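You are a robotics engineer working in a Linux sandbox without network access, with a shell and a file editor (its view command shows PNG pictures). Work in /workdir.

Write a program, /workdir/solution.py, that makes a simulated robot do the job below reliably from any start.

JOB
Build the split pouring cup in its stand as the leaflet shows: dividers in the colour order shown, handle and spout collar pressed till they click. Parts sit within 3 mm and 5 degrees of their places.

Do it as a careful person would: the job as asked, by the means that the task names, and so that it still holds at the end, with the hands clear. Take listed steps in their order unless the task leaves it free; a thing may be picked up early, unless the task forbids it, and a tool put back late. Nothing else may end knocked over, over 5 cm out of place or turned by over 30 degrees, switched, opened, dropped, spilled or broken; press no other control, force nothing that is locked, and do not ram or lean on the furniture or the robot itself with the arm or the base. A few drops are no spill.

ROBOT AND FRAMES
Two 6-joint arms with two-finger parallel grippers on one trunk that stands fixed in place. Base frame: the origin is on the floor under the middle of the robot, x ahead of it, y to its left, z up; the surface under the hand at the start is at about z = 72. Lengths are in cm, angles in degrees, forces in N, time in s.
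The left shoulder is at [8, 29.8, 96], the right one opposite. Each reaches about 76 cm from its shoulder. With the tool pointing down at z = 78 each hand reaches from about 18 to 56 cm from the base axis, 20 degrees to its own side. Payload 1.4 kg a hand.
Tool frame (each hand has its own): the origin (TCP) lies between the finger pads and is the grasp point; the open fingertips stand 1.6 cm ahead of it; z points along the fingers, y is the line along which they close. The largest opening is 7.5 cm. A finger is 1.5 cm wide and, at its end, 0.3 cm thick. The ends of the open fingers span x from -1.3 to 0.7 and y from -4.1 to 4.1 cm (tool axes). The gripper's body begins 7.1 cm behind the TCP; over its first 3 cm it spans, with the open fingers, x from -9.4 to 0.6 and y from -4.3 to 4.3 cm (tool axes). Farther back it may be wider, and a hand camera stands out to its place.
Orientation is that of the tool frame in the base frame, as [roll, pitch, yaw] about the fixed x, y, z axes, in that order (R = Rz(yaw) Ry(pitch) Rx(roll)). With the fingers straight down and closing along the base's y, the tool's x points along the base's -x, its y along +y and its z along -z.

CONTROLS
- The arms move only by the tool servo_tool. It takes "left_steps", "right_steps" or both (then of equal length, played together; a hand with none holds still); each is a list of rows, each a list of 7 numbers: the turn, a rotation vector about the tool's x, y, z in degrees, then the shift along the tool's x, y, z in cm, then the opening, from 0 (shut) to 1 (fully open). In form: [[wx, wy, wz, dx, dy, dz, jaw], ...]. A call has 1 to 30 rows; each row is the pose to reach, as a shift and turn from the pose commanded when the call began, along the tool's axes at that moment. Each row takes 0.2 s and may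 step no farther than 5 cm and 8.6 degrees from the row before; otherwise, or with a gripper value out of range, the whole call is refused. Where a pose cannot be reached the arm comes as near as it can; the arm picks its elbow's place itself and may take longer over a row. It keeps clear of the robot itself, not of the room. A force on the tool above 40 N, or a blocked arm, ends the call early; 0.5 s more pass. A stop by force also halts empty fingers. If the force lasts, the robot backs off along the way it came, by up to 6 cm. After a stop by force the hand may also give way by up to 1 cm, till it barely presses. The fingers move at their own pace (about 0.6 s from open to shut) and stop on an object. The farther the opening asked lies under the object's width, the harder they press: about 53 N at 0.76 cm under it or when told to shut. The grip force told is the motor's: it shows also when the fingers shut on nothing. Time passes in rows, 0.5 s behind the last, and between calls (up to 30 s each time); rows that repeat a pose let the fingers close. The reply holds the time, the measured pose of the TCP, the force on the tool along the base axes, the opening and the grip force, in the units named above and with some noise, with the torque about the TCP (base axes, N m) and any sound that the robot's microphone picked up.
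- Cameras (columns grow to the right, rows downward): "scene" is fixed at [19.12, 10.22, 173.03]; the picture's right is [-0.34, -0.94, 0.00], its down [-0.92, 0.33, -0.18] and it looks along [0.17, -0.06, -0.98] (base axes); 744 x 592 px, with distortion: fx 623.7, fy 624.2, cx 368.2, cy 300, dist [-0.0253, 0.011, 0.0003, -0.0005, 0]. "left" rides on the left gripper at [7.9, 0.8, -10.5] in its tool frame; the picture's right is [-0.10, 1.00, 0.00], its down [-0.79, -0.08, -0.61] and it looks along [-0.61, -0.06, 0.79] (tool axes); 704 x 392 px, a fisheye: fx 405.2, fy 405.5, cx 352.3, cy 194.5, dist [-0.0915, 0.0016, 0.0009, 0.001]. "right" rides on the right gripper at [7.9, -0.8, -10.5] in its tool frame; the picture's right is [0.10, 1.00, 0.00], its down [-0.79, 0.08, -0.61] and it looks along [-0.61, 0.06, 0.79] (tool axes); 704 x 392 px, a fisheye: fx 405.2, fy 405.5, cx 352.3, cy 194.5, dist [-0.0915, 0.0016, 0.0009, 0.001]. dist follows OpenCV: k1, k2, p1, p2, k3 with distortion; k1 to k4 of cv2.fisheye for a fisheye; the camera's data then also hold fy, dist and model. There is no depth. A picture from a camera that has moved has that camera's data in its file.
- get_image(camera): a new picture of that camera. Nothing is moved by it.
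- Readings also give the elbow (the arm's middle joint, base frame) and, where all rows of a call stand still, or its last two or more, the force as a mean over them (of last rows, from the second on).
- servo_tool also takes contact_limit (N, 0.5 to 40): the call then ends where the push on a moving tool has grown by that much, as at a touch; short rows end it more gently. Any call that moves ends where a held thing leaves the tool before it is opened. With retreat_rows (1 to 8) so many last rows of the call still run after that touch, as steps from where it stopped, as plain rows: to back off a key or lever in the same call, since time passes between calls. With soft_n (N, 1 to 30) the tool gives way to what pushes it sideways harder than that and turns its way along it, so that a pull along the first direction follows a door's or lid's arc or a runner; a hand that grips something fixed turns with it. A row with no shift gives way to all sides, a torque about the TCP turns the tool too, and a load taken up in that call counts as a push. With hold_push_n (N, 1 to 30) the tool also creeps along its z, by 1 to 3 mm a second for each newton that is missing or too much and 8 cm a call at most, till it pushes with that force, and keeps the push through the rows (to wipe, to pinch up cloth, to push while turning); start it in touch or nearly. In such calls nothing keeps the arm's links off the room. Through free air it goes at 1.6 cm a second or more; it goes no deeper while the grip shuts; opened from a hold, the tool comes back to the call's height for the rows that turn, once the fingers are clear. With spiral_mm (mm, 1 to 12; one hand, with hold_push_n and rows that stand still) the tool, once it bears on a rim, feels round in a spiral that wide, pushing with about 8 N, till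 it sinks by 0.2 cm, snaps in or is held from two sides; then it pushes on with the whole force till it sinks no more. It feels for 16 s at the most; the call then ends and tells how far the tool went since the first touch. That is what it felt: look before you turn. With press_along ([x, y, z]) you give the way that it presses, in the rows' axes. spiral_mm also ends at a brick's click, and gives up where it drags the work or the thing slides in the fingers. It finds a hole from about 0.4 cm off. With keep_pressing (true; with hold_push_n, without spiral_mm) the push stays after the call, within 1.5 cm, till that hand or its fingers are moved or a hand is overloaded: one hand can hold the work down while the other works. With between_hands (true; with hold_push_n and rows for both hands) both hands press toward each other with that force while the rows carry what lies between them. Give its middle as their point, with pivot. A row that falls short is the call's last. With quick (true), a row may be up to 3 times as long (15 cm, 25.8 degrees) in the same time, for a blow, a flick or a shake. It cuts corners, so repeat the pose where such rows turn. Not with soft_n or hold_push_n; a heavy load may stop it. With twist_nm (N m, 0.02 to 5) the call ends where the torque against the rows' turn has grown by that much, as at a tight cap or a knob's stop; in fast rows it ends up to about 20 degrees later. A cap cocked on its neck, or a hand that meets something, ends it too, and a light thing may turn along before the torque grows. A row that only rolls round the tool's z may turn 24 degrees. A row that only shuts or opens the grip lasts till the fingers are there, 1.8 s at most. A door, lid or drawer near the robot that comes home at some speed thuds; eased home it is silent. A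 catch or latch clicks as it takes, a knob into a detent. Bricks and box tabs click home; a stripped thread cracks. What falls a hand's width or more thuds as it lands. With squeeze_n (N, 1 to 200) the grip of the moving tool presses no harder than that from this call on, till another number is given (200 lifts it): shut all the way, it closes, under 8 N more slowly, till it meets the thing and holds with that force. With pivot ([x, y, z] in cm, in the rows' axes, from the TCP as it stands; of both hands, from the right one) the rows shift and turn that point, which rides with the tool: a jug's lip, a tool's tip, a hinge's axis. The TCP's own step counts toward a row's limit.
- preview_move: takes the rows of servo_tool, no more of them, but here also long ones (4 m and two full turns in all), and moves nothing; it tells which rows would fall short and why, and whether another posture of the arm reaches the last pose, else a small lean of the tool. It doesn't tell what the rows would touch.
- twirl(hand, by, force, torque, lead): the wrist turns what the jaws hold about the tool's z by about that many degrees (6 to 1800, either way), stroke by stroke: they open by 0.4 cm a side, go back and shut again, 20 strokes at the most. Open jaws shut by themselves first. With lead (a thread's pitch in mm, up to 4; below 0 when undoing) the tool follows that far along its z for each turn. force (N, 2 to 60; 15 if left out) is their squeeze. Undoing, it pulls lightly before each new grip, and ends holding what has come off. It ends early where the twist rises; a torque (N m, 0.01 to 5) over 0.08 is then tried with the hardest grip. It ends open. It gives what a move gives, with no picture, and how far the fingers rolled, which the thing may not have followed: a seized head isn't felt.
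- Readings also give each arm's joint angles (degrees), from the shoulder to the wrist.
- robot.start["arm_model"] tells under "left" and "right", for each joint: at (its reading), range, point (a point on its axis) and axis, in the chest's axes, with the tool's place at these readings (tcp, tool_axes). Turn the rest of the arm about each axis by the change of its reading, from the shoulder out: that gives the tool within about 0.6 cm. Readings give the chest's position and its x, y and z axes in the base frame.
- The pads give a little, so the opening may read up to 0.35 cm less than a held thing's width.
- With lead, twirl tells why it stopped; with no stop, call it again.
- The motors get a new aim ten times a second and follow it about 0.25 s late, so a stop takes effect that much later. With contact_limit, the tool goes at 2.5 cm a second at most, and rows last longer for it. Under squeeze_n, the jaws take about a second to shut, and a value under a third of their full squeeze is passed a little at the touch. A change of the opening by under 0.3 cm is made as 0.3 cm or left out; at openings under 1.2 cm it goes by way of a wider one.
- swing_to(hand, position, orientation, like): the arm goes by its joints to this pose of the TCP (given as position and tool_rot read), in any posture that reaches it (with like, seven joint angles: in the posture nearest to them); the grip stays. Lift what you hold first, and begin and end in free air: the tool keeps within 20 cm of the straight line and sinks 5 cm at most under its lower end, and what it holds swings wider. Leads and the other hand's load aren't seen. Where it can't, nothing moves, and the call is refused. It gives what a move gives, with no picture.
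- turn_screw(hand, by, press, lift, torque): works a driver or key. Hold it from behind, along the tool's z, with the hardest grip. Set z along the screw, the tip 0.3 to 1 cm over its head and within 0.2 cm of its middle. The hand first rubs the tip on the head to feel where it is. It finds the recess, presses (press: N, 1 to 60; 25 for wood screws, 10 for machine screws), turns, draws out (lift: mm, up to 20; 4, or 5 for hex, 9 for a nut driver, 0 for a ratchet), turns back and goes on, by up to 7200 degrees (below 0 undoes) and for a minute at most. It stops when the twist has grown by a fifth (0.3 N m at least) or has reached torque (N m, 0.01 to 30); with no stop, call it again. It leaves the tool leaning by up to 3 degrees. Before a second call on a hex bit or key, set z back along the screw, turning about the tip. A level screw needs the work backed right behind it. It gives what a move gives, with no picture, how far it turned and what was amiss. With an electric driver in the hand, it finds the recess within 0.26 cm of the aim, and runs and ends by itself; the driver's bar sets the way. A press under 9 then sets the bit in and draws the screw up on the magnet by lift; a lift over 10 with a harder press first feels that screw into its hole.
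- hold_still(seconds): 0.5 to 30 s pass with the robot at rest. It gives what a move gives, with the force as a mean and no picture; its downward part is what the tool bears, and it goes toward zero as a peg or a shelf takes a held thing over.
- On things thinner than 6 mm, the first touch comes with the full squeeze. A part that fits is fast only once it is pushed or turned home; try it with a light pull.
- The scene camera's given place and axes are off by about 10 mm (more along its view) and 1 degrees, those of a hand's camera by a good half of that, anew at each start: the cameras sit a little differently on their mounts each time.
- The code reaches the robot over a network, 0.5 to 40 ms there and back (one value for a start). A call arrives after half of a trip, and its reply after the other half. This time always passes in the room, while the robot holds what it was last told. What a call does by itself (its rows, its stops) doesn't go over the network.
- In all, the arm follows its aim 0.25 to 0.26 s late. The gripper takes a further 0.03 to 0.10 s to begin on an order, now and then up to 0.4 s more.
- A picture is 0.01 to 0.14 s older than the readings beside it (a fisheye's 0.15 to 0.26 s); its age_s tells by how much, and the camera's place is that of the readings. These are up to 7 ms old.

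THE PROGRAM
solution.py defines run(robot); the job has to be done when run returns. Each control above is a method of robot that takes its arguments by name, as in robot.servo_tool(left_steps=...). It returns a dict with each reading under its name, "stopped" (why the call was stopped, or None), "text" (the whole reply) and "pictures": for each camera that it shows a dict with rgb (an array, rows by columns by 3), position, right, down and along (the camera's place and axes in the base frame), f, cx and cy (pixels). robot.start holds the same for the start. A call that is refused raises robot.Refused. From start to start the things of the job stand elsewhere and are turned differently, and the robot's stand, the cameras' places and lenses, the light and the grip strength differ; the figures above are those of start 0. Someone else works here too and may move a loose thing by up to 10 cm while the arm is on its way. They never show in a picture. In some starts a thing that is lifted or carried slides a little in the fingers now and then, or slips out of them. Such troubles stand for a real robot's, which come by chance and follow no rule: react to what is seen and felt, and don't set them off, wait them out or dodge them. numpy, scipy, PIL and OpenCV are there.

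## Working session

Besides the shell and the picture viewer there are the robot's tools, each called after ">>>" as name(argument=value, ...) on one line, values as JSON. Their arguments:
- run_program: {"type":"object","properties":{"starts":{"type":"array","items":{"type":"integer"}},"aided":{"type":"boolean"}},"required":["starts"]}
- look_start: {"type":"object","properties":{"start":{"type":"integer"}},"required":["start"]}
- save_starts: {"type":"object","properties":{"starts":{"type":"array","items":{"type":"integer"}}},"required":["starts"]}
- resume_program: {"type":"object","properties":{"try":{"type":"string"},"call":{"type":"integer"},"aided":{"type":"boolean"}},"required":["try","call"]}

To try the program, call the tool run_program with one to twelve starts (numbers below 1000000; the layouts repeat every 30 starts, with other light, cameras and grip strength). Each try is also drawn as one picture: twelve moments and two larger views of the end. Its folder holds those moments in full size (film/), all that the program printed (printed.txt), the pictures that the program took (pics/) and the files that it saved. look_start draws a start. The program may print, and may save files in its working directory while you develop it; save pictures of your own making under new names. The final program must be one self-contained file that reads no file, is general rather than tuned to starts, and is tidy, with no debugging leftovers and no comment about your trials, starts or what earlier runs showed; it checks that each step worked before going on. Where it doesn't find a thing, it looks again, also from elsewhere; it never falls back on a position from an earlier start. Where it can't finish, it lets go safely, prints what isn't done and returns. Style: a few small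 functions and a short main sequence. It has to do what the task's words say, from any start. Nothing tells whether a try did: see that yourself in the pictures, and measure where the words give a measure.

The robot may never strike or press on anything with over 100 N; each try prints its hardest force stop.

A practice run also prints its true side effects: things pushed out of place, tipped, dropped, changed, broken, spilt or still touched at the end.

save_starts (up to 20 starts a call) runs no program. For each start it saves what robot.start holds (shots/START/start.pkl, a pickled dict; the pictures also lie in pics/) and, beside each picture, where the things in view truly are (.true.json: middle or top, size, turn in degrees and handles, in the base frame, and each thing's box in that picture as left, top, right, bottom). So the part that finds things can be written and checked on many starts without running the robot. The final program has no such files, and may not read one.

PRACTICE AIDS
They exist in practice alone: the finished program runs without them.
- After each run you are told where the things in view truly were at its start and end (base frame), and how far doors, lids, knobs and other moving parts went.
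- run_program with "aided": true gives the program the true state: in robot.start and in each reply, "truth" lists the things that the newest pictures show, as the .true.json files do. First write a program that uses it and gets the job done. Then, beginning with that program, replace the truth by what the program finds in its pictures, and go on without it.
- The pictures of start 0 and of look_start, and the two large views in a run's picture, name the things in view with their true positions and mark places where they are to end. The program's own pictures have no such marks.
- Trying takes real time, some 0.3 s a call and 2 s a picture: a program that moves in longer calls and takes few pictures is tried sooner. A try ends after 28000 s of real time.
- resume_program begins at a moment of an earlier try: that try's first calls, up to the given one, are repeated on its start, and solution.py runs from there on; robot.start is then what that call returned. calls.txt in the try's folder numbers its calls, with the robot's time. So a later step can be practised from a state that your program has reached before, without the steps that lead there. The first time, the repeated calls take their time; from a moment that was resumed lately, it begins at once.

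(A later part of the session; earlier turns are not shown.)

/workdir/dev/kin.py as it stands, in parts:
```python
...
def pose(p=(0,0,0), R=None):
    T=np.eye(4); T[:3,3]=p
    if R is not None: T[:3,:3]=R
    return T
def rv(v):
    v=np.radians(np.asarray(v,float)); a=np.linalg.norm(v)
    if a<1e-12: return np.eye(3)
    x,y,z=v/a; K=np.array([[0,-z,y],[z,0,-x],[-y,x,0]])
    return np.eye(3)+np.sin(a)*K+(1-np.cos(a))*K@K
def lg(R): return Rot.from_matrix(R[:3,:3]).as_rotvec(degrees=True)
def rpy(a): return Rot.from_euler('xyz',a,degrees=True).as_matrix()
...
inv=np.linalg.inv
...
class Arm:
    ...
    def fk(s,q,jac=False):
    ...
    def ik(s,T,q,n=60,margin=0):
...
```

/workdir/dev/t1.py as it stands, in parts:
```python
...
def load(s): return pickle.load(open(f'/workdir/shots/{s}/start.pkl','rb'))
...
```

```bash
cd /workdir && cat > dev/lib0.py <<'E'
import sys,pickle,os; sys.path.insert(0,'/workdir/dev')
from kin import *
from scipy.optimize import least_squares
np.set_printoptions(precision=2,suppress=True,linewidth=170)
def camT(p): return pose(p['position'],Rot.from_matrix(np.c_[p['right'],p['down'],p['along']]).as_matrix())
class Hand:
    def __init__(s,robot,name):
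        s.robot,s.name=robot,name; s.arm=Arm(robot.start,name); s.take(robot.start); s.jaw=1.0
        s.cmd=s.T.copy(); s.X=inv(s.T)@camT(robot.start['pictures'][name]) if name in robot.start['pictures'] else None
        s.log=[]
    def take(s,r):
        s.r=r; s.T=pose(r[s.name+'_position'],rpy(r[s.name+'_tool_rot'])); s.q=np.array(r[s.name+'_joint angles'])[J]
    def rows(s,Ts,jaw=None,**kw):
        if jaw is not None: s.jaw=jaw
        for i in range(0,len(Ts),30):
            rows=[]
            for T in Ts[i:i+30]:
                D=inv(s.cmd)@T; rows.append([*map(float,lg(D)),*map(float,D[:3,3]),float(s.jaw)])
            r=s.robot.servo_tool(**{s.name+'_steps':rows},**kw); s.take(r); s.cmd=Ts[i:i+30][-1].copy()
            if r['stopped']: print('STOP',r['stopped']); break
        return r
    def line(s,T,step=3,hold=0,**kw):
        d=T[:3,3]-s.cmd[:3,3]; w=lg(T[:3,:3]@s.cmd[:3,:3].T)
        n=int(max(1,np.ceil(max(np.linalg.norm(d)/step,np.linalg.norm(w)/7))))
        return s.rows([pose(s.cmd[:3,3]+d*k/n,rv(w*k/n)@s.cmd[:3,:3]) for k in range(1,n+1)]+[T]*hold,**kw)
    def joints(s,q,**kw):
        q0,_=s.arm.ik(s.cmd,s.q); n=1
        while True:
            Ts=[s.arm.fk(q0+(q-q0)*k/n) for k in range(n+1)]
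            if all(np.linalg.norm(a[:3,3]-b[:3,3])<4 and np.linalg.norm(lg(inv(a)@b))<7.5 for a,b in zip(Ts,Ts[1:])): break
            n+=1
        return s.rows(Ts[1:],**kw)
    def err(s): return np.r_[s.T[:3,3]-s.cmd[:3,3],lg(s.T[:3,:3]@s.cmd[:3,:3].T)]
    def view_q(s,target,frm,dist,zmin=86,roll=0,pix=(0,-0.12)):
        target=np.array(target,float); frm=np.array(frm,float)/np.linalg.norm(frm)
        G=np.array([[0,4,1.6,1],[0,-4,1.6,1],[7.9,0,-8,1],[10,0,-10,1],[-9.4,4.3,-7,1],[-9.4,-4.3,-7,1]])
        def f(q):
            T=s.arm.fk(q); C=T@s.X; v=(inv(C)@np.r_[target,1])[:3]; d=C[:3,3]-target
            return np.r_[30*(v[:2]/np.linalg.norm(v)-pix),np.linalg.norm(v)-dist,(d/np.linalg.norm(d)-frm)*15,3*np.minimum(0,(T@G.T)[2]-zmin),0.01*(q[5]-roll),0.01*(q[4]-90)]
        az=np.degrees(np.arctan2(target[1]-s.arm.pt[0][1],target[0]-6))*s.arm.ax[0][2]
        r=least_squares(f,[az,40,70,50,90,np.clip(roll,-110,110)],bounds=(s.arm.range[:,0]+[3,3,12,3,3,3],s.arm.range[:,1]-3))
        return r.x
    def pic(s,tag,cam=None):
        r=s.robot.get_image(camera=cam or s.name); s.take(r)
        s.log.append(dict(tag=tag,r=r,cmd=s.cmd.copy(),T=s.T.copy(),q=s.q.copy())); return r
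    def save(s): pickle.dump(s.log,open(f'log_{s.name}.pkl','wb'))
def truth(r): return {t['name']:t for t in r['truth']} if isinstance(r['truth'],list) else r['truth']
E
cat > solution.py <<'E'
import sys; sys.path.insert(0,'/workdir/dev')
from lib0 import *
def run(robot):
    print(os.getcwd(), robot.start.keys()); print(robot.start['truth'])
    L=Hand(robot,'left'); R=Hand(robot,'right')
    r=R.joints(np.array([-5,10,95,70,90,0.]))
    print(r['text']); print(r.keys(), r['pictures'].keys())
    r=robot.swing_to(hand='left',position=[35,25,98],orientation=[180,0,180]); L.take(r); L.cmd=pose([35,25,98],rpy([180,0,180]))
    print(r['text'],L.err())
    body=[64.2,9.3,78];col=[56.3,19.7,73];stand=[49.1,-8.1,73];hold=[41.1,2.9,78];han=[34.7,-3.8,78]
    views=[('col',col,[-.6,.1,1],22,0),('col',col,[0,.2,1],21,80),('col',col,[0,-.3,1],21,-80),
           ('body',body,[-1,.4,.8],20,0),('body',body,[0,0,1],21,-100),('body',body,[-.1,.1,1],21,100),('body',body,[-.6,.4,1],21,0),
           ('stand',stand,[-.5,.5,1],24,0),('stand',stand,[0,0,1],24,90),
           ('hold',hold,[-.5,.5,1],22,0),('hold',hold,[.5,.5,1],22,-90),('han',han,[-.6,.3,1],20,0),('han',han,[-.5,-.5,1],20,100),('han',han,[.3,-.1,1],20,-110)]
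    for tag,t,frm,d,roll in views:
        q=L.view_q(t,frm,d,roll=roll,zmin=85)
        qm=(q+L.q)/2; qm[1]-=12
        L.joints(qm); r=L.joints(q)
        print(tag,q,L.q-q,L.err(),r['left_contact_force'],r['t'])
        L.pic(tag); L.pic(tag+'_s','scene')
    L.save()
E
```

```text
(no output)
```

>>> run_program(starts=[3], aided=true)

```text
start 3: the program crashed; ended at 6 s after 5 calls; force stops 0; side effects: none; picture: runs/004_start3/film.png
truly, at the start (base frame, cm): split cup body middle [64.2, 9.3, 76.2], turned -125.0 degrees; blue divider middle [45.5, 7.3, 77.5], turned -134.0 degrees; yellow divider middle [40.4, 2.2, 77.5], turned -134.0 degrees; purple divider middle [37.9, -0.4, 77.5], turned -134.0 degrees; teal divider middle [48.0, 9.9, 77.5], turned -134.0 degrees; red divider middle [42.9, 4.7, 77.5], turned -134.0 degrees; cup handle middle [34.7, -3.8, 78.1], turned -134.0 degrees; spout collar middle [56.3, 19.7, 73.4], turned 60.0 degrees; divider holder middle [41.1, 2.9, 76.1], turned -134.0 degrees; cup stand middle [49.1, -8.1, 74.1], turned -135.0 degrees; split cup leaflet middle [60.3, -24.6, 85.3], turned -133.0 degrees; yellow painting t-shirt middle [18.6, -40.6, 72.2], its own corners (two of the hem, then the upper outer ends) [[23.3, -68.7, 72.2], [46.8, -45.2, 72.2], [28.4, -14.6, 72.3], [-7.3, -50.3, 72.3]], the middle of its top edge [4.3, -26.2, 72.2], 100% lying open
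truly, at the end (base frame, cm): split cup body middle [64.2, 9.3, 76.2], turned -125.0 degrees; blue divider middle [45.5, 7.3, 77.5], turned -134.0 degrees; yellow divider middle [40.4, 2.2, 77.5], turned -134.0 degrees; purple divider middle [37.9, -0.4, 77.5], turned -134.0 degrees; teal divider middle [48.0, 9.9, 77.5], turned -134.0 degrees; red divider middle [42.9, 4.7, 77.5], turned -134.0 degrees; cup handle middle [34.7, -3.8, 78.1], turned -134.0 degrees; spout collar middle [56.3, 19.7, 73.4], turned 60.0 degrees; divider holder middle [41.1, 2.9, 76.1], turned -134.0 degrees; split cup leaflet middle [60.3, -24.6, 85.3], turned -133.0 degrees; yellow painting t-shirt middle [18.6, -40.6, 72.2], its own corners (two of the hem, then the upper outer ends) [[23.3, -68.7, 72.2], [46.8, -45.2, 72.2], [28.4, -14.6, 72.3], [-7.3, -50.3, 72.3]], the middle of its top edge [4.3, -26.2, 72.2], 100% lying open; cup stand middle [49.1, -8.1, 74.1], turned -135.0 degrees
.99, 26.82, 122.01]
right_position: [35.4, -32.45, 97.06]
right_tool_rot: [-179.8, 4.4, 175.1]
right_contact_force: [1.3, -1.0, 1.2]
right_ft_torque: [0.02, 0.03, -0.07]
right_width: 7.5
right_grip_force: 0.1
right_joint angles: [-4.7, 10.6, 0.0, 94.5, 70.5, 90.3, 0.2]
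right_elbow: [12.78, -30.58, 121.97]
right joints allow a turn about the tool's z of: [120.0, -120.0]
chest position: [-0.01, 0.0, 96.0]
chest axes: [[1.0, 0.0, 0.0], [0.0, 1.0, 0.0], [0.0, 0.0, 1.0]]
dict_keys(['stopped', 'text', 't', 'left_position', 'left_tool_rot', 'left_contact_force', 'left_ft_torque', 'left_width', 'left_grip_force', 'left_joint angles', 'left_elbow', 'right_position', 'right_tool_rot', 'right_contact_force', 'right_ft_torque', 'right_width', 'right_grip_force', 'right_joint angles', 'right_elbow', "right joints allow a turn about the tool's z of", 'chest position', 'chest axes', 'truth', 'pictures']) dict_keys([])
t: 2.9
left_position: [34.89, 24.8, 98.05]
left_tool_rot: [-179.7, 0.7, 179.8]
left_contact_force: [-4.4, 0.2, -2.9]
left_ft_torque: [0.01, -0.04, 0.02]
left_width: 7.5
left_grip_force: 0.1
left_joint angles: [8.8, 13.6, 0.0, 89.2, 76.6, 89.8, 8.6]
left_elbow: [14.11, 28.69, 121.71]
right_position: [35.35, -32.47, 97.03]
right_tool_rot: [-179.8, 4.4, 175.0]
right_contact_force: [2.0, 0.7, 0.3]
right_ft_torque: [0.01, 0.02, 0.01]
right_width: 7.5
right_grip_force: 0.1
right_joint angles: [-4.8, 10.5, 0.0, 94.7, 70.4, 90.2, 0.2]
right_elbow: [12.78, -30.58, 121.97]
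chest position: [-0.01, 0.0, 96.0]
chest axes: [[1.0, 0.0, 0.0], [0.0, 1.0, 0.0], [0.0, 0.0, 1.0]] [-0.11 -0.2   0.05 -0.3  -0.7  -0.2 ]
col [11.05 66.52 28.59 85.   89.84  7.63] [-0.15 -1.02 -0.09 -5.9  -0.04  0.17] [ 2.64 -0.42  0.53 -1.33 -6.77  0.37] [-4.3, 0.6, -1.4] 5.7
Traceback (most recent call last):
  File "solution.py", line 20, in run
    L.pic(tag); L.pic(tag+'_s','scene')
    ~~~~~^^^^^
  File "/workdir/dev/lib0.py", line 44, in pic
    r=s.robot.get_image(camera=cam or s.name); s.take(r)
                                               ~~~~~~^^^
  File "/workdir/dev/lib0.py", line 12, in take
    s.r=r; s.T=pose(r[s.name+'_position'],rpy(r[s.name+'_tool_rot'])); s.q=np.array(r[s.name+'_joint angles'])[J]
                    ~^^^^^^^^^^^^^^^^^^^^
KeyError: 'left_position'
```

```bash
cd /workdir && ls -R runs/004_start3 | head -40; cat runs/004_start3/calls.txt | cut -c1-300; head -c 1500 runs/004_start3/printed.txt
python3 - <<'E'
import re
s=open('/workdir/dev/lib0.py').read()
s=s.replace("r=s.robot.get_image(camera=cam or s.name); s.take(r)","r=s.robot.get_image(camera=cam or s.name)")
open('/workdir/dev/lib0.py','w').write(s)
s=open('/workdir/solution.py').read()
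s=s.replace("        L.pic(tag); L.pic(tag+'_s','scene')","        if np.abs(L.q-q).max()>2.5: print(r['text'][-400:],L.robot.preview_move(left_steps=[[0,0,0,0,0,0,1]])['text'])\n        r=L.pic(tag); L.pic(tag+'_s','scene')\n    print(r['text'],r.keys())")
s=s.replace("print(robot.start['truth'])","")
s=s.replace("print(r['text']); print(r.keys(), r['pictures'].keys())","").replace("print(r['text'],L.err())","")
open('/workdir/solution.py','w').write(s)
E
```

```text
runs/004_start3:
calls.txt
film
film.png
pics
printed.txt
solution.py

runs/004_start3/film:
00_0s.png
01_0s.png
02_0s.png
03_6s.png
04_6s.png
05_6s.png
06_6s.png
07_6s.png
08_6s.png
09_6s.png
10_6s.png
11_6s.png

runs/004_start3/pics:
000_left.json
000_left.png
000_right.json
000_right.png
000_scene.json
000_scene.png
006_left.json
006_left.png
1 2.0 s servo_tool
2 2.9 s swing_to
3 4.2 s servo_tool
4 5.7 s servo_tool
5 5.8 s get_image
/workdir/runs/004_start3 dict_keys(['stopped', 'text', 't', 'left_position', 'left_tool_rot', 'left_contact_force', 'left_ft_torque', 'left_width', 'left_grip_force', 'left_joint angles', 'left_elbow', 'right_position', 'right_tool_rot', 'right_contact_force', 'right_ft_torque', 'right_width', 'right_grip_force', 'right_joint angles', 'right_elbow', 'chest position', 'chest axes', 'truth', 'pictures', 'arm_model'])
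[{'name': 'split cup body', 'centre': [64.2, 9.3, 76.2], 'size': [12.0, 6.7, 8.5], 'yaw': -125.0, 'tilt': 0, 'foot_top_z': [72.0, 80.5]}, {'name': 'blue divider', 'centre': [45.5, 7.3, 77.5], 'size': [0.3, 4.7, 9.9], 'yaw': -134.0, 'tilt': 2, 'foot_top_z': [72.6, 82.5]}, {'name': 'yellow divider', 'centre': [40.4, 2.2, 77.5], 'size': [0.3, 4.7, 9.9], 'yaw': -134.0, 'tilt': 2, 'foot_top_z': [72.6, 82.5]}, {'name': 'purple divider', 'centre': [37.9, -0.4, 77.5], 'size': [0.3, 4.7, 9.9], 'yaw': -134.0, 'tilt': 2, 'foot_top_z': [72.6, 82.5]}, {'name': 'teal divider', 'centre': [48.0, 9.9, 77.5], 'size': [0.3, 4.7, 9.9], 'yaw': -134.0, 'tilt': 2, 'foot_top_z': [72.6, 82.5]}, {'name': 'red divider', 'centre': [42.9, 4.7, 77.5], 'size': [0.3, 4.7, 9.9], 'yaw': -134.0, 'tilt': 2, 'foot_top_z': [72.6, 82.5]}, {'name': 'cup handle', 'centre': [34.7, -3.8, 78.1], 'size': [1.6, 5.0, 6.0], 'yaw': -134.0, 'tilt': 3, 'foot_top_z': [75.0, 81.2]}, {'name': 'spout collar', 'centre': [56.3, 19.7, 73.4], 'size': [12.5, 9.0, 2.8], 'yaw': 60.0, 'tilt': 0, 'foot_top_z': [72.0, 74.8]}, {'
```

>>> run_program(starts=[3], aided=true)

```text
start 3: the program ran to its end; ended at 67 s after 72 calls; force stops 1, the hardest at 40 N; side effects: sc block tipped; sc block on the floor; sc blue on the floor; sc teal on the floor; sc handle on the floor; sc red is still touched; picture: runs/005_start3/film.png
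truly, at the start (base frame, cm): split cup body middle [64.2, 9.3, 76.2], turned -125.0 degrees; blue divider middle [45.5, 7.3, 77.5], turned -134.0 degrees; yellow divider middle [40.4, 2.2, 77.5], turned -134.0 degrees; purple divider middle [37.9, -0.4, 77.5], turned -134.0 degrees; teal divider middle [48.0, 9.9, 77.5], turned -134.0 degrees; red divider middle [42.9, 4.7, 77.5], turned -134.0 degrees; cup handle middle [34.7, -3.8, 78.1], turned -134.0 degrees; spout collar middle [56.3, 19.7, 73.4], turned 60.0 degrees; divider holder middle [41.1, 2.9, 76.1], turned -134.0 degrees; cup stand middle [49.1, -8.1, 74.1], turned -135.0 degrees; split cup leaflet middle [60.3, -24.6, 85.3], turned -133.0 degrees; yellow painting t-shirt middle [18.6, -40.6, 72.2], its own corners (two of the hem, then the upper outer ends) [[23.3, -68.7, 72.2], [46.8, -45.2, 72.2], [28.4, -14.6, 72.3], [-7.3, -50.3, 72.3]], the middle of its top edge [4.3, -26.2, 72.2], 100% lying open
truly, at the end (base frame, cm): split cup body middle [64.2, 9.3, 76.2], turned -125.0 degrees; yellow divider middle [24.5, -1.0, 72.1], turned -41.0 degrees; purple divider middle [19.2, 1.9, 4.7], turned 98.0 degrees; red divider middle [39.2, -7.2, 72.1], turned -8.0 degrees; cup handle middle [0.9, 55.7, 0.8], turned 25.0 degrees; spout collar middle [56.3, 19.7, 73.4], turned 60.0 degrees; cup stand middle [49.1, -8.1, 74.1], turned -135.0 degrees; yellow painting t-shirt middle [18.6, -40.6, 72.2], its own corners (two of the hem, then the upper outer ends) [[23.3, -68.7, 72.2], [46.8, -45.1, 72.2], [27.7, -15.0, 72.7], [-7.3, -50.3, 72.3]], the middle of its top edge [4.3, -26.2, 72.2], 100% lying open; split cup leaflet middle [60.3, -24.6, 85.3], turned -133.0 degrees
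s: [[1.0, 0.0, 0.0], [0.0, 1.0, 0.0], [0.0, 0.0, 1.0]]
stops so far: 1, the hardest at 40 N every row is in reach
hold [ 36.5   42.77  71.3   66.19  85.9  -93.44] [  3.3   -0.27  22.3  -27.29  39.     9.54] [  2.92   7.08  -3.05  25.53 -29.84   7.79] [0.4, 2.4, 6.7] 50.9
tact_force: [-0.6, -0.8, 0.7]
right_ft_torque: [0.01, 0.0, -0.05]
right_width: 7.5
right_grip_force: 0.0
right_joint angles: [-4.8, 10.4, 0.0, 94.9, 70.4, 90.3, 0.2]
right_elbow: [12.7, -30.58, 121.98]
left joints allow a turn about the tool's z of: [30.0, -210.0]
chest position: [-0.01, 0.0, 96.0]
chest axes: [[1.0, 0.0, 0.0], [0.0, 1.0, 0.0], [0.0, 0.0, 1.0]]
stops so far: 1, the hardest at 40 N every row is in reach
han [49.13 41.91 73.27 62.78 91.08 27.64] [-0.73  6.89 11.33 -1.28 59.22  2.16] [  7.89  14.62  -1.52  49.8  -35.09  -4.14] [3.1, 11.9, 35.8] 55.7
 0.6, -0.6]
right_ft_torque: [-0.01, -0.01, -0.01]
right_width: 7.5
right_grip_force: 0.0
right_joint angles: [-4.8, 10.4, 0.0, 94.9, 70.4, 90.3, 0.2]
right_elbow: [12.7, -30.58, 121.98]
left joints allow a turn about the tool's z of: [160.0, -80.0]
chest position: [-0.04, 0.01, 96.0]
chest axes: [[1.0, 0.0, 0.0004], [0.0, 1.0, -0.0001], [-0.0004, 0.0001, 1.0]]
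stops so far: 1, the hardest at 40 N every row is in reach
han [ 49.92  41.46  73.85  65.3   93.59 100.07] [  0.98   9.04   9.05 -17.    47.81  13.63] [ 10.54   7.67  -7.08  26.23 -40.29  10.6 ] [3.0, 3.8, 19.9] 59.5
e: [0.2, 0.5, 1.1]
right_ft_torque: [0.0, 0.01, 0.0]
right_width: 7.5
right_grip_force: 0.0
right_joint angles: [-4.8, 10.4, 0.0, 94.9, 70.4, 90.3, 0.2]
right_elbow: [12.7, -30.58, 121.98]
left joints allow a turn about the tool's z of: [240.0, 0.0]
chest position: [-0.03, 0.01, 96.0]
chest axes: [[1.0, 0.0, 0.0003], [0.0, 1.0, -0.0001], [-0.0003, 0.0001, 1.0]]
stops so far: 1, the hardest at 40 N every row is in reach
han [  59.57   35.83   87.83   52.16  104.59 -115.  ] [ -1.47  24.57  -0.63 -15.56  38.41  15.6 ] [  6.57   6.44  -8.9   18.97 -33.07  14.6 ] [1.5, 1.0, 11.9] 67.2
-1.3, -1.0]
right_ft_torque: [-0.02, -0.04, -0.02]
right_width: 7.5
right_grip_force: 0.1
right_joint angles: [-4.8, 10.4, 0.0, 94.9, 70.4, 90.3, 0.2]
right_elbow: [12.7, -30.58, 121.98]
left joints allow a turn about the tool's z of: [10.0, -230.0]
chest position: [-0.02, 0.01, 96.0]
chest axes: [[1.0, 0.0, 0.0001], [0.0, 1.0, -0.0001], [-0.0001, 0.0001, 1.0]]
stops so far: 1, the hardest at 40 N every row is in reach
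taken dict_keys(['stopped', 'text', 'taken', 'truth', 'pictures'])
```

```bash
cd /workdir && grep -E "^(col|body|stand|hold|han|STOP)" runs/005_start3/printed.txt; python3 - <<'E'
import pickle
L=pickle.load(open('/workdir/runs/005_start3/log_left.pkl','rb'))
print(L[0]['r']['text'],L[0]['r']['taken'])
E
ls runs/005_start3/pics | head -20
```

```text
col [11.05 66.52 28.59 85.   89.84  7.63] [-0.05 -2.02  1.51 -6.   -0.04  0.27] [ 2.29 -0.45  0.7  -1.22 -6.37  0.27] [-7.3, 1.4, -1.8] 5.6
col [-7.62 73.98 29.84 85.   51.25 77.32] [ 0.12  0.52 -0.64 -7.4   0.45 -0.52] [ 2.31  0.31 -0.6   1.51 -7.76 -0.55] [0.4, -0.9, -1.0] 10.1
col [ 31.58  75.55  27.57  85.   130.49 -78.87] [-0.18 -0.05 -1.17 -5.7  -0.79  0.77] [ 1.69 -1.02  0.09 -4.49 -5.92  0.86] [-8.1, 6.2, -1.0] 17.4
body [19.48 73.78 14.   71.84 90.45  1.33] [ 0.22 -3.68 11.5  -3.24  0.65 -0.23] [-1.63  0.55 -2.01  2.21  4.1  -0.28] [-12.9, 4.9, -4.0] 22.2
STOP stopped in row 2 (left hand): the force on the tool passed its limit at 40 N (the readings are from after the stop); the commanded pose is now the measured one
body [  31.22   79.14   14.     71.74  117.47 -115.  ] [-11.02  -7.44  10.7   -0.74 -25.67 110.1 ] [ -6.86   3.95  -3.37 -51.09  -5.51 110.  ] [-19.4, 8.1, -2.3] 24.1
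body [  5.7   70.08  36.19  58.36  55.34 115.  ] [ 20.4  -35.98  65.41 -45.16  52.66   2.5 ] [ -9.4   -3.38  -1.5   41.44 -26.61   4.15] [2.6, -1.6, -0.1] 28.9
body [ 28.05  74.64  14.    73.3  109.48 -49.93] [ 19.05  -2.64  37.5  -15.5   53.42  21.53] [ -9.51  -4.43  -2.35  40.25 -28.67   4.99] [-2.8, 4.5, 0.7] 36.0
stand [41.2  73.28 14.   84.39 90.33  0.43] [ 7.5  17.32 -1.3   1.11 68.57 -6.73] [  4.91   8.11  -2.51  62.37 -35.2  -12.68] [4.1, 0.3, 11.1] 38.5
stand [ 28.12  79.    14.    81.34  60.14 103.41] [ 16.38   6.8    4.8    0.76  95.96 -48.81] [  1.15  12.25  -5.67  89.94 -33.13 -65.63] [-1.5, 2.3, 4.6] 42.4
hold [37.22 38.31 78.91 58.67 89.8  -2.71] [  7.48   3.59  35.39 -79.37  69.   -97.09] [  9.82   6.76   2.99  77.03 -30.67 -59.14] [0.3, 1.2, -0.8] 47.6
hold [ 36.5   42.77  71.3   66.19  85.9  -93.44] [  3.3   -0.27  22.3  -27.29  39.     9.54] [  2.92   7.08  -3.05  25.53 -29.84   7.79] [0.4, 2.4, 6.7] 50.9
han [49.13 41.91 73.27 62.78 91.08 27.64] [-0.73  6.89 11.33 -1.28 59.22  2.16] [  7.89  14.62  -1.52  49.8  -35.09  -4.14] [3.1, 11.9, 35.8] 55.7
han [ 49.92  41.46  73.85  65.3   93.59 100.07] [  0.98   9.04   9.05 -17.    47.81  13.63] [ 10.54   7.67  -7.08  26.23 -40.29  10.6 ] [3.0, 3.8, 19.9] 59.5
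han [  59.57   35.83   87.83   52.16  104.59 -115.  ] [ -1.47  24.57  -0.63 -15.56  38.41  15.6 ] [  6.57   6.44  -8.9   18.97 -33.07  14.6 ] [1.5, 1.0, 11.9] 67.2
taken 
000_left.json
000_left.png
000_right.json
000_right.png
000_scene.json
000_scene.png
007_left.json
007_left.png
008_scene.json
008_scene.png
012_left.json
012_left.png
013_scene.json
013_scene.png
018_left.json
018_left.png
019_scene.json
019_scene.png
023_left.json
023_left.png
```

View /workdir/runs/005_start3/film.png

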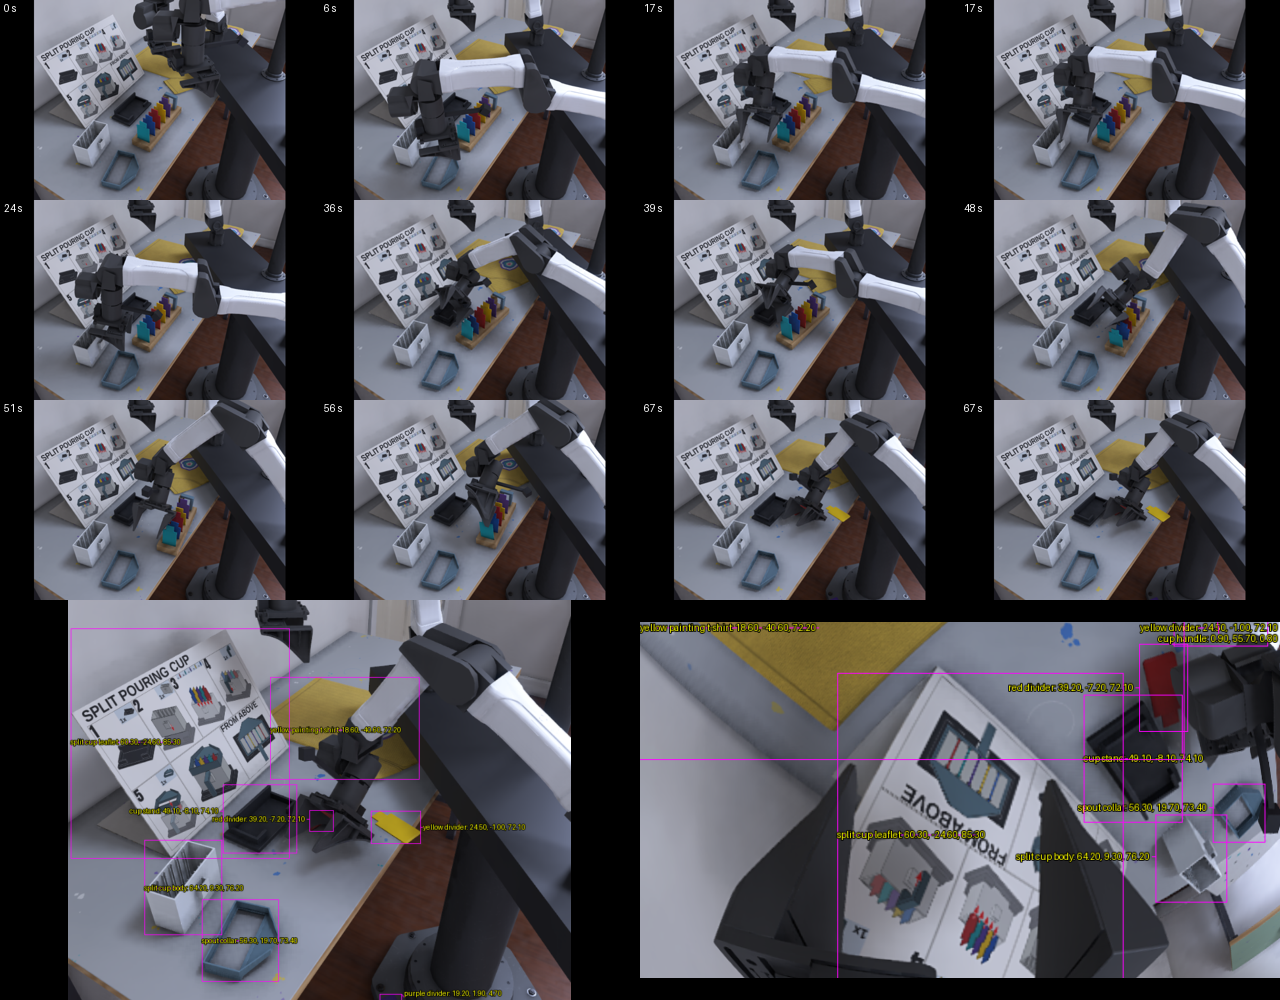

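```bash
cd /workdir && cat > dev/sheet.py <<'E'
import sys,glob,numpy as np,cv2
def sheet(files,out,cols=2,scale=1,gam=1.0,crop=None):
    ims=[]
    for f in files:
        im=cv2.imread(f)
        if crop: im=im[crop[1]:crop[3],crop[0]:crop[2]]
        im=cv2.resize(im,None,fx=scale,fy=scale,interpolation=cv2.INTER_CUBIC if scale>1 else cv2.INTER_AREA)
        im=(255*(im/255.)**gam).astype(np.uint8)
        cv2.putText(im,f.split('/')[-1],(3,14),0,0.5,(0,255,255),1); ims.append(im)
    h=max(i.shape[0] for i in ims);w=max(i.shape[1] for i in ims)
    ims=[cv2.copyMakeBorder(i,0,h-i.shape[0],0,w-i.shape[1],0) for i in ims]
    while len(ims)%cols: ims.append(ims[0]*0)
    cv2.imwrite(out,np.vstack([np.hstack(ims[i:i+cols]) for i in range(0,len(ims),cols)]))
if __name__=='__main__':
    import argparse
    a=argparse.ArgumentParser();a.add_argument('f',nargs='+');a.add_argument('-c',type=int,default=2);a.add_argument('-s',type=float,default=1);a.add_argument('-g',type=float,default=1);a.add_argument('-o',default='/workdir/v/a.png');a.add_argument('-k',type=int,nargs=4)
    a=a.parse_args(); sheet(a.f,a.o,a.c,a.s,a.g,a.k)
E
python3 dev/sheet.py runs/005_start3/pics/0{07,12,18,23}_left.png -g 0.8
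```

```text
(no output)
```

View /workdir/v/a.png

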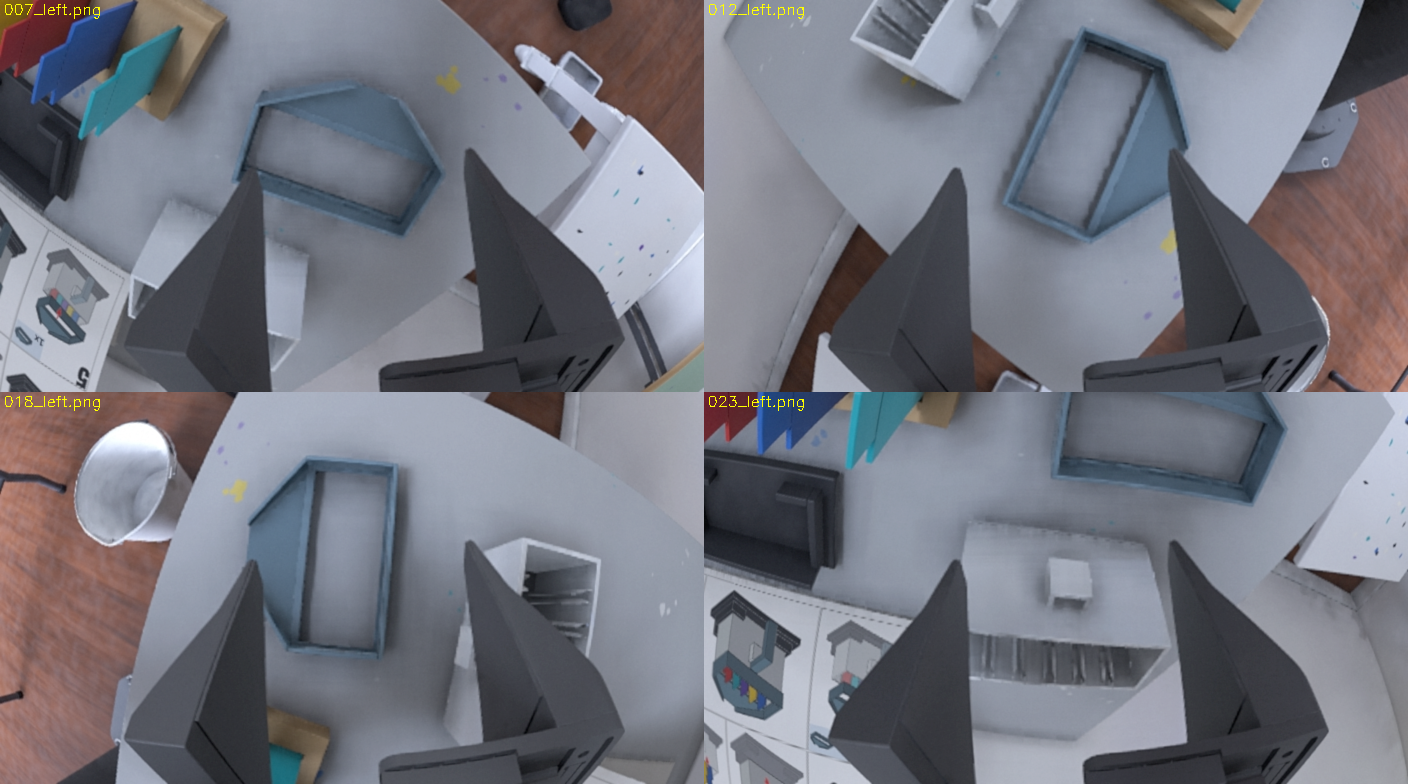

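```bash
cd /workdir && cat > dev/cam.py <<'E'
import numpy as np, cv2, json, pickle
from kin import *
def camT(p): return pose(p['position'],Rot.from_matrix(np.c_[p['right'],p['down'],p['along']]).as_matrix())
def proj(p,P):
    P=np.asarray(P,float); d=p['dist']
    if p['model']=='fisheye':
        r=np.hypot(P[...,0],P[...,1])+1e-12; t=np.arctan2(r,P[...,2]); t2=t*t
        s=t*(1+t2*(d[0]+t2*(d[1]+t2*(d[2]+t2*d[3]))))/r; x,y=P[...,0]*s,P[...,1]*s
    else:
        x,y=P[...,0]/P[...,2],P[...,1]/P[...,2]; r2=x*x+y*y; k=1+r2*(d[0]+r2*(d[1]+r2*d[4]))
        x,y=x*k+2*d[2]*x*y+d[3]*(r2+2*x*x),y*k+d[2]*(r2+2*y*y)+2*d[3]*x*y
    return np.stack([p['f']*x+p['cx'],p['fy']*y+p['cy']],-1)
def ray(p,uv):
    uv=np.asarray(uv,float).reshape(-1,1,2); K=np.array([[p['f'],0,p['cx']],[0,p['fy'],p['cy']],[0,0,1]])
    u=(cv2.fisheye.undistortPoints if p['model']=='fisheye' else cv2.undistortPoints)(uv,K,np.array(p['dist'],float))[:,0]
    u=np.c_[u,np.ones(len(u))]; return u/np.linalg.norm(u,axis=1)[:,None]
def app(T,P): return np.asarray(P,float)@T[:3,:3].T+T[:3,3]
def load(s): return pickle.load(open(f'/workdir/shots/{s}/start.pkl','rb'))
def true(s):
    t={}
    for c in ['scene','left','right']:
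        for th in json.load(open(f'/workdir/shots/{s}/pics/000_{c}.true.json'))['things']: t[th['name']]=th
    return t
def zoom(p,box,k,gam=1):
    x0,y0,x1,y1=box
    M=np.array([[k,0,-k*x0],[0,k,-k*y0]],float)
    im=cv2.warpAffine(p['rgb'][...,::-1],M,(int((x1-x0)*k),int((y1-y0)*k)),flags=cv2.INTER_CUBIC)
    return np.ascontiguousarray((255*(im/255.)**gam).astype(np.uint8))
def draw(im,p,box,k,Tc,a,b,col=(0,255,0)):
    P=np.linspace(a,b,12); uv=(proj(p,app(Tc,P))-box[:2])*k
    cv2.polylines(im,[np.round(uv*16).astype(np.int32)],False,col,1,cv2.LINE_AA,4)
def boxedges(lo,hi):
    c=np.array([[x,y,z] for x in (lo[0],hi[0]) for y in (lo[1],hi[1]) for z in (lo[2],hi[2])],float)
    return [(c[i],c[j]) for i in range(8) for j in range(i) if bin(i^j).count('1')==1]
E
cat > dev/t2.py <<'E'
import sys; sys.path.insert(0,'dev')
from cam import *
out=[]
for s,h in [(5,'left'),(12,'right'),(18,'left'),(22,'left')]:
    st=load(s); p=st['pictures']['scene']; T=pose(st[h+'_position'],rpy(st[h+'_tool_rot'])); Tc=inv(camT(p))@T
    c=proj(p,app(Tc,[-1,0,-10])); w=p['f']*19/Tc[2,3]; box=np.r_[c-w,c+w]; k=620/(2*w)
    im=zoom(p,box,k,0.55)[:619,:619].copy()
    for a,b in boxedges([-9.4,-4.3,-10.1],[.6,4.3,-7.1]): draw(im,p,box,k,Tc,a,b)
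    for a,b in boxedges([-1.3,-4.1,0],[.7,4.1,1.6]): draw(im,p,box,k,Tc,a,b,(0,0,255))
    y=.8 if h=='left' else -.8
    for a,b in boxedges([6.9,y-1,-11.5],[8.9,y+1,-9.5]): draw(im,p,box,k,Tc,a,b,(255,0,255))
    draw(im,p,box,k,Tc,[-4.4,0,0],[-4.4,0,-24],(255,255,0))
    out.append(im)
cv2.imwrite('v/a.png',np.vstack([np.hstack(out[:2]),np.hstack(out[2:])]))
E
python3 dev/t2.py
```

```text
(no output)
```

View /workdir/v/a.png

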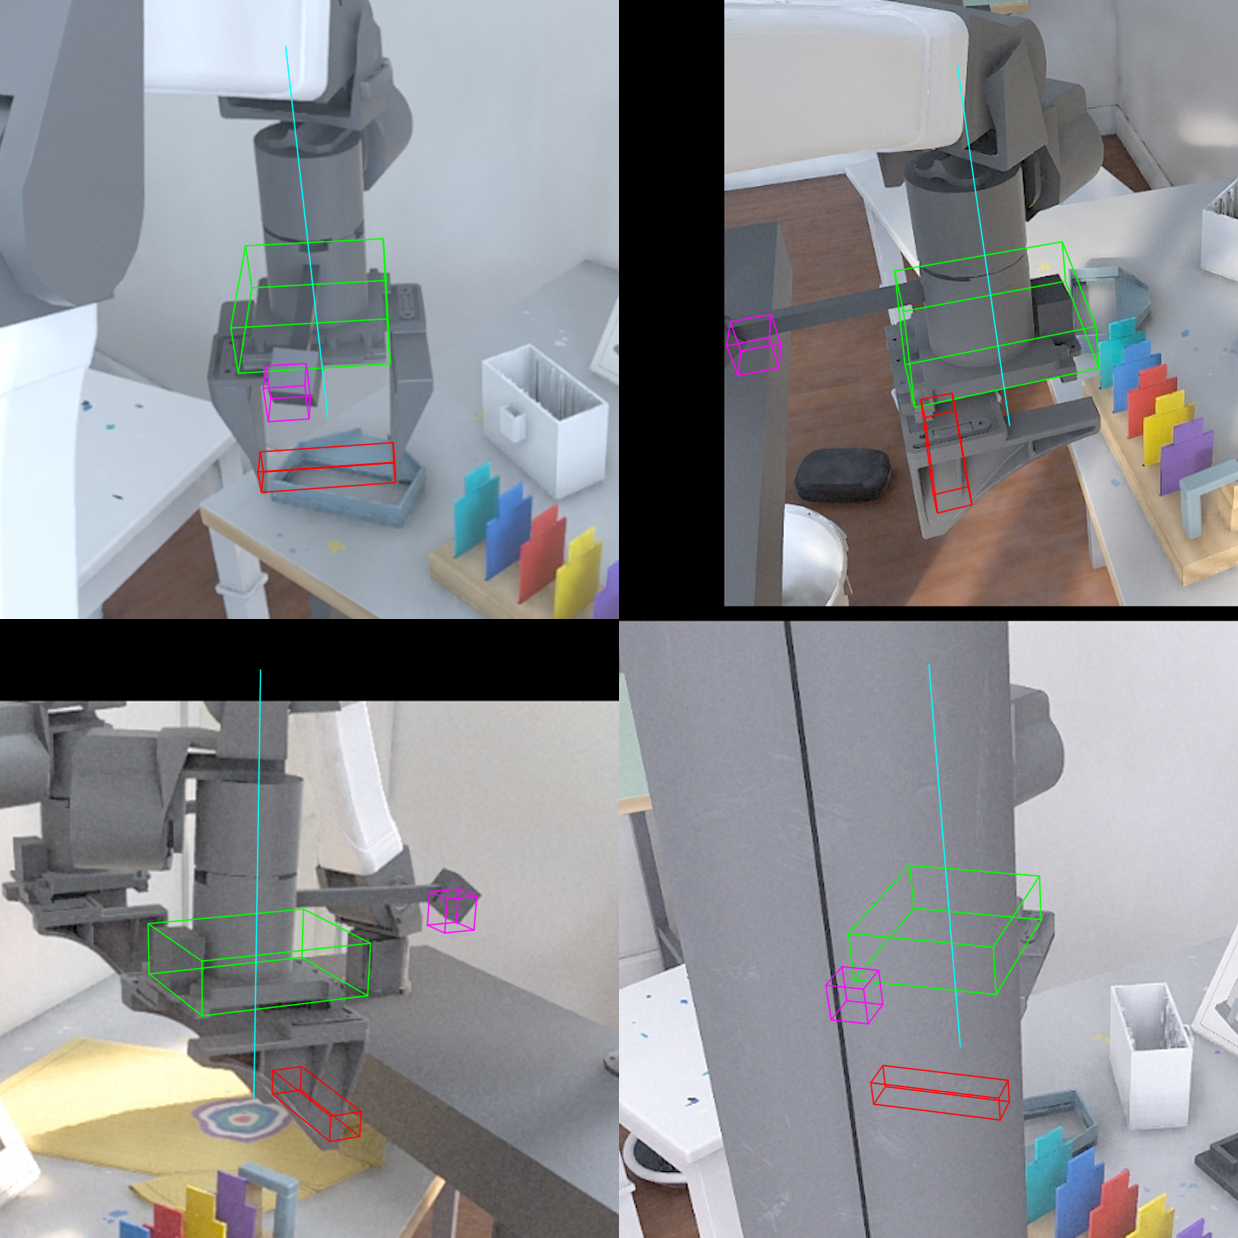

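```bash
cd /workdir && cat > dev/lib0.py <<'E'
import sys,pickle,os; sys.path.insert(0,'/workdir/dev')
from cam import *
from scipy.optimize import least_squares
np.set_printoptions(precision=2,suppress=True,linewidth=170)
def grip_points(w=7.5,cy=.8):
    P=[]
    for s in (-1,1):
        for z,x0,th in [(1.6,-1,.3),(0,-1.6,.7),(-2,-2.7,1.3),(-3.6,-5,1.8),(-4.8,-9.4,2.3),(-7,-9.4,2.3)]:
            for x in np.linspace(x0,.7,max(2,int((.7-x0)/2)+1)):
                P+=[(x,s*w/2,z),(x,s*(w/2+th),z)]
    P+=[(x,y,z) for x in np.linspace(-9.4,.6,4) for y in (-4.3,0,4.3) for z in (-7,-10)]
    P+=[(8.3+a,cy+b,-11.2+c) for a,c in ((1.7,0),(-1.7,0),(0,1.7),(0,-1.7)) for b in (-1.2,1.2)]+[(x,cy/2,-11) for x in (2,4.5)]
    P+=[(-4.4+3.2*np.cos(a),3.2*np.sin(a),z) for a in np.arange(6)*1.047 for z in (-14,-20)]
    return np.array(P)
def boxdist(P,boxes):
    d=P[:,2]-72
    for T,h in boxes:
        e=np.abs((P-T[:3,3])@T[:3,:3])-h
        d=np.minimum(d,np.linalg.norm(np.maximum(e,0),axis=1)+np.minimum(e.max(1),0))
    return d
def truth(r): return {t['name']:t for t in r['truth']}
def truth_boxes(t):
    B=[]
    for n,th in t.items():
        if 'size' not in th: continue
        T=pose(th['centre'],rv([0,0,th['yaw']])); h=np.array(th['size'])/2
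        if 'leaflet' in n: T=T@pose(R=rv([54,0,0])); h=np.array([21,16.5,.5])
        B.append((T,h))
    return B
class Hand:
    def __init__(s,robot,name):
        s.robot,s.name=robot,name; s.arm=Arm(robot.start,name); s.take(robot.start); s.jaw=1.0
        s.cmd=s.T.copy(); s.X=inv(s.T)@camT(robot.start['pictures'][name]) if name in robot.start['pictures'] else None
        s.log=[]; s.boxes=[]; s.G=grip_points(7.5,.8 if name=='left' else -.8)
        s.lo=np.array([-100,-30,32,-60,20,-114]); s.hi=np.array([100,110,150,76,160,114])
    def take(s,r):
        s.r=r; s.T=pose(r[s.name+'_position'],rpy(r[s.name+'_tool_rot'])); s.q=np.array(r[s.name+'_joint angles'])[J]
    def rows(s,Ts,jaw=None,**kw):
        if jaw is not None: s.jaw=jaw
        for i in range(0,len(Ts),30):
            rows=[]
            for T in Ts[i:i+30]:
                D=inv(s.cmd)@T; rows.append([*map(float,lg(D)),*map(float,D[:3,3]),float(s.jaw)])
            r=s.robot.servo_tool(**{s.name+'_steps':rows},**kw); s.take(r); s.cmd=Ts[i:i+30][-1].copy()
            if r['stopped']: print('STOP',r['stopped']); s.cmd=s.T.copy(); break
        e=s.err()
        if np.abs(e[:3]).max()>2.5 or np.abs(e[3:]).max()>5: print('RESYNC',e); s.cmd=s.T.copy()
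        return r
    def line(s,T,step=3,hold=0,**kw):
        d=T[:3,3]-s.cmd[:3,3]; w=lg(T[:3,:3]@s.cmd[:3,:3].T)
        n=int(max(1,np.ceil(max(np.linalg.norm(d)/step,np.linalg.norm(w)/7))))
        return s.rows([pose(s.cmd[:3,3]+d*k/n,rv(w*k/n)@s.cmd[:3,:3]) for k in range(1,n+1)]+[T]*hold,**kw)
    def joints(s,q,hold=0,**kw):
        q0,_=s.arm.ik(s.cmd,s.q); n=1
        while True:
            Ts=[s.arm.fk(q0+(q-q0)*k/n) for k in range(n+1)]
            if all(np.linalg.norm(a[:3,3]-b[:3,3])<3 and np.linalg.norm(lg(inv(a)@b))<7.5 for a,b in zip(Ts,Ts[1:])): break
            n+=1
        return s.rows(Ts[1:]+Ts[-1:]*hold,**kw)
    def clear(s,q): return boxdist(app(s.arm.fk(q),s.G),s.boxes)
    def travel(s,q):
        def ok(a,b): return min(s.clear(a+(b-a)*k).min() for k in np.linspace(0,1,15))>min(2,s.clear(a).min()-.1,s.clear(b).min()-.1)
        for lift in (0,6,12,20,30):
            d=np.array([0,-lift,lift*.3,0,0,0]); w=[s.q,s.q+d,q+d,q] if lift else [s.q,q]
            if all(ok(a,b) for a,b in zip(w,w[1:])):
                for x in w[1:]: r=s.joints(x)
                return r
        print('NO PATH')
    def err(s): return np.r_[s.T[:3,3]-s.cmd[:3,3],lg(s.T[:3,:3]@s.cmd[:3,:3].T)]
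    def view_q(s,target,frm,dist,roll=0,pix=(0,-0.15),gap=2.5):
        target=np.array(target,float); frm=np.array(frm,float)/np.linalg.norm(frm)
        def f(q):
            T=s.arm.fk(q); C=T@s.X; v=(inv(C)@np.r_[target,1])[:3]; d=C[:3,3]-target
            return np.r_[60*(v[:2]/np.linalg.norm(v)-pix),np.linalg.norm(v)-dist,(d/np.linalg.norm(d)-frm)*15,5*np.minimum(0,s.clear(q)-gap),0.01*(q[5]-roll),0.01*(q[4]-90)]
        az=np.degrees(np.arctan2(target[1]-s.arm.pt[0][1],target[0]-6))*s.arm.ax[0][2]
        r=least_squares(f,[az,30,70,50,90,np.clip(roll,-110,110)],bounds=(s.lo,s.hi),max_nfev=40)
        return r.x
    def pic(s,tag,cam=None):
        r=s.robot.get_image(camera=cam or s.name)
        s.log.append(dict(tag=tag,p=r['pictures'][cam or s.name],truth=r.get('truth'),cmd=s.cmd.copy(),T=s.T.copy(),q=s.q.copy(),r=s.r)); return r
    def save(s): pickle.dump(s.log,open(f'log_{s.name}.pkl','wb'))
E
cat > solution.py <<'E'
import sys; sys.path.insert(0,'/workdir/dev')
from lib0 import *
def run(robot):
    t=truth(robot.start)
    L=Hand(robot,'left'); R=Hand(robot,'right'); L.boxes=R.boxes=truth_boxes(t)
    r=R.joints(np.array([-5,10,95,70,90,0.]))
    c=lambda n,z:np.r_[t[n]['centre'][:2],z]
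    body=c('split cup body',79);col=c('spout collar',73.5);stand=c('cup stand',73.5);hold=c('red divider',78);han=c('cup handle',78);teal=c('teal divider',78)
    views=[('col',col,[-.9,.1,1],18,0),('col',col,[0,0,1],17,100),('col',col,[0,1,1],16,-90),('col',col,[0,-1,1],16,90),
           ('body',body,[0,0,1],14,-100),('body',body,[0,0,1],14,100),('body',body,[-1,.4,1],15,0),('body',body,[0,1,1],15,-90),('body',body,[-.3,-1,1],15,90),
           ('stand',stand,[-.5,.5,1],20,0),('stand',stand,[0,0,1],18,90),('stand',stand,[.6,.6,1],18,-90),('stand',stand,[-.6,-.6,1],18,90),
           ('hold',hold,[-.5,.5,1],20,0),('teal',teal,[1,1,.8],16,-90),('teal',teal,[.5,1,.5],16,-90),('han',han,[-.6,.3,1],15,0),('han',han,[-1,-1,.6],15,100),('han',han,[.3,-.5,1],14,110),('han',han,[0,0,1],13,110)]
    for tag,tg,frm,d,roll in views:
        q=L.view_q(tg,frm,d,roll=roll)
        if L.travel(q) is None: continue
        r=L.rows([L.cmd])
        print(tag,q,L.q-q,L.err(),r['left_contact_force'],r['t'])
        r=L.pic(tag)
    L.save()
    # friction staircase
    q=np.array([30,45,60,55,90,0.]); L.travel(q); data=[]
    for k in list(range(0,14))+list(range(14,-14,-1))+list(range(-14,1)):
        qq=q+k*0.15; r=L.rows([L.arm.fk(qq)]); qm,_=L.arm.ik(L.T,L.q); data.append((qq,qm,L.q,r['t'],r['left_contact_force']))
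    for k in range(4):
        r=L.rows([L.cmd]*3); qm,_=L.arm.ik(L.T,L.q); data.append((qq,qm,L.q,r['t'],r['left_contact_force']))
    pickle.dump(data,open('fric.pkl','wb'))
E
```

```text
(no output)
```

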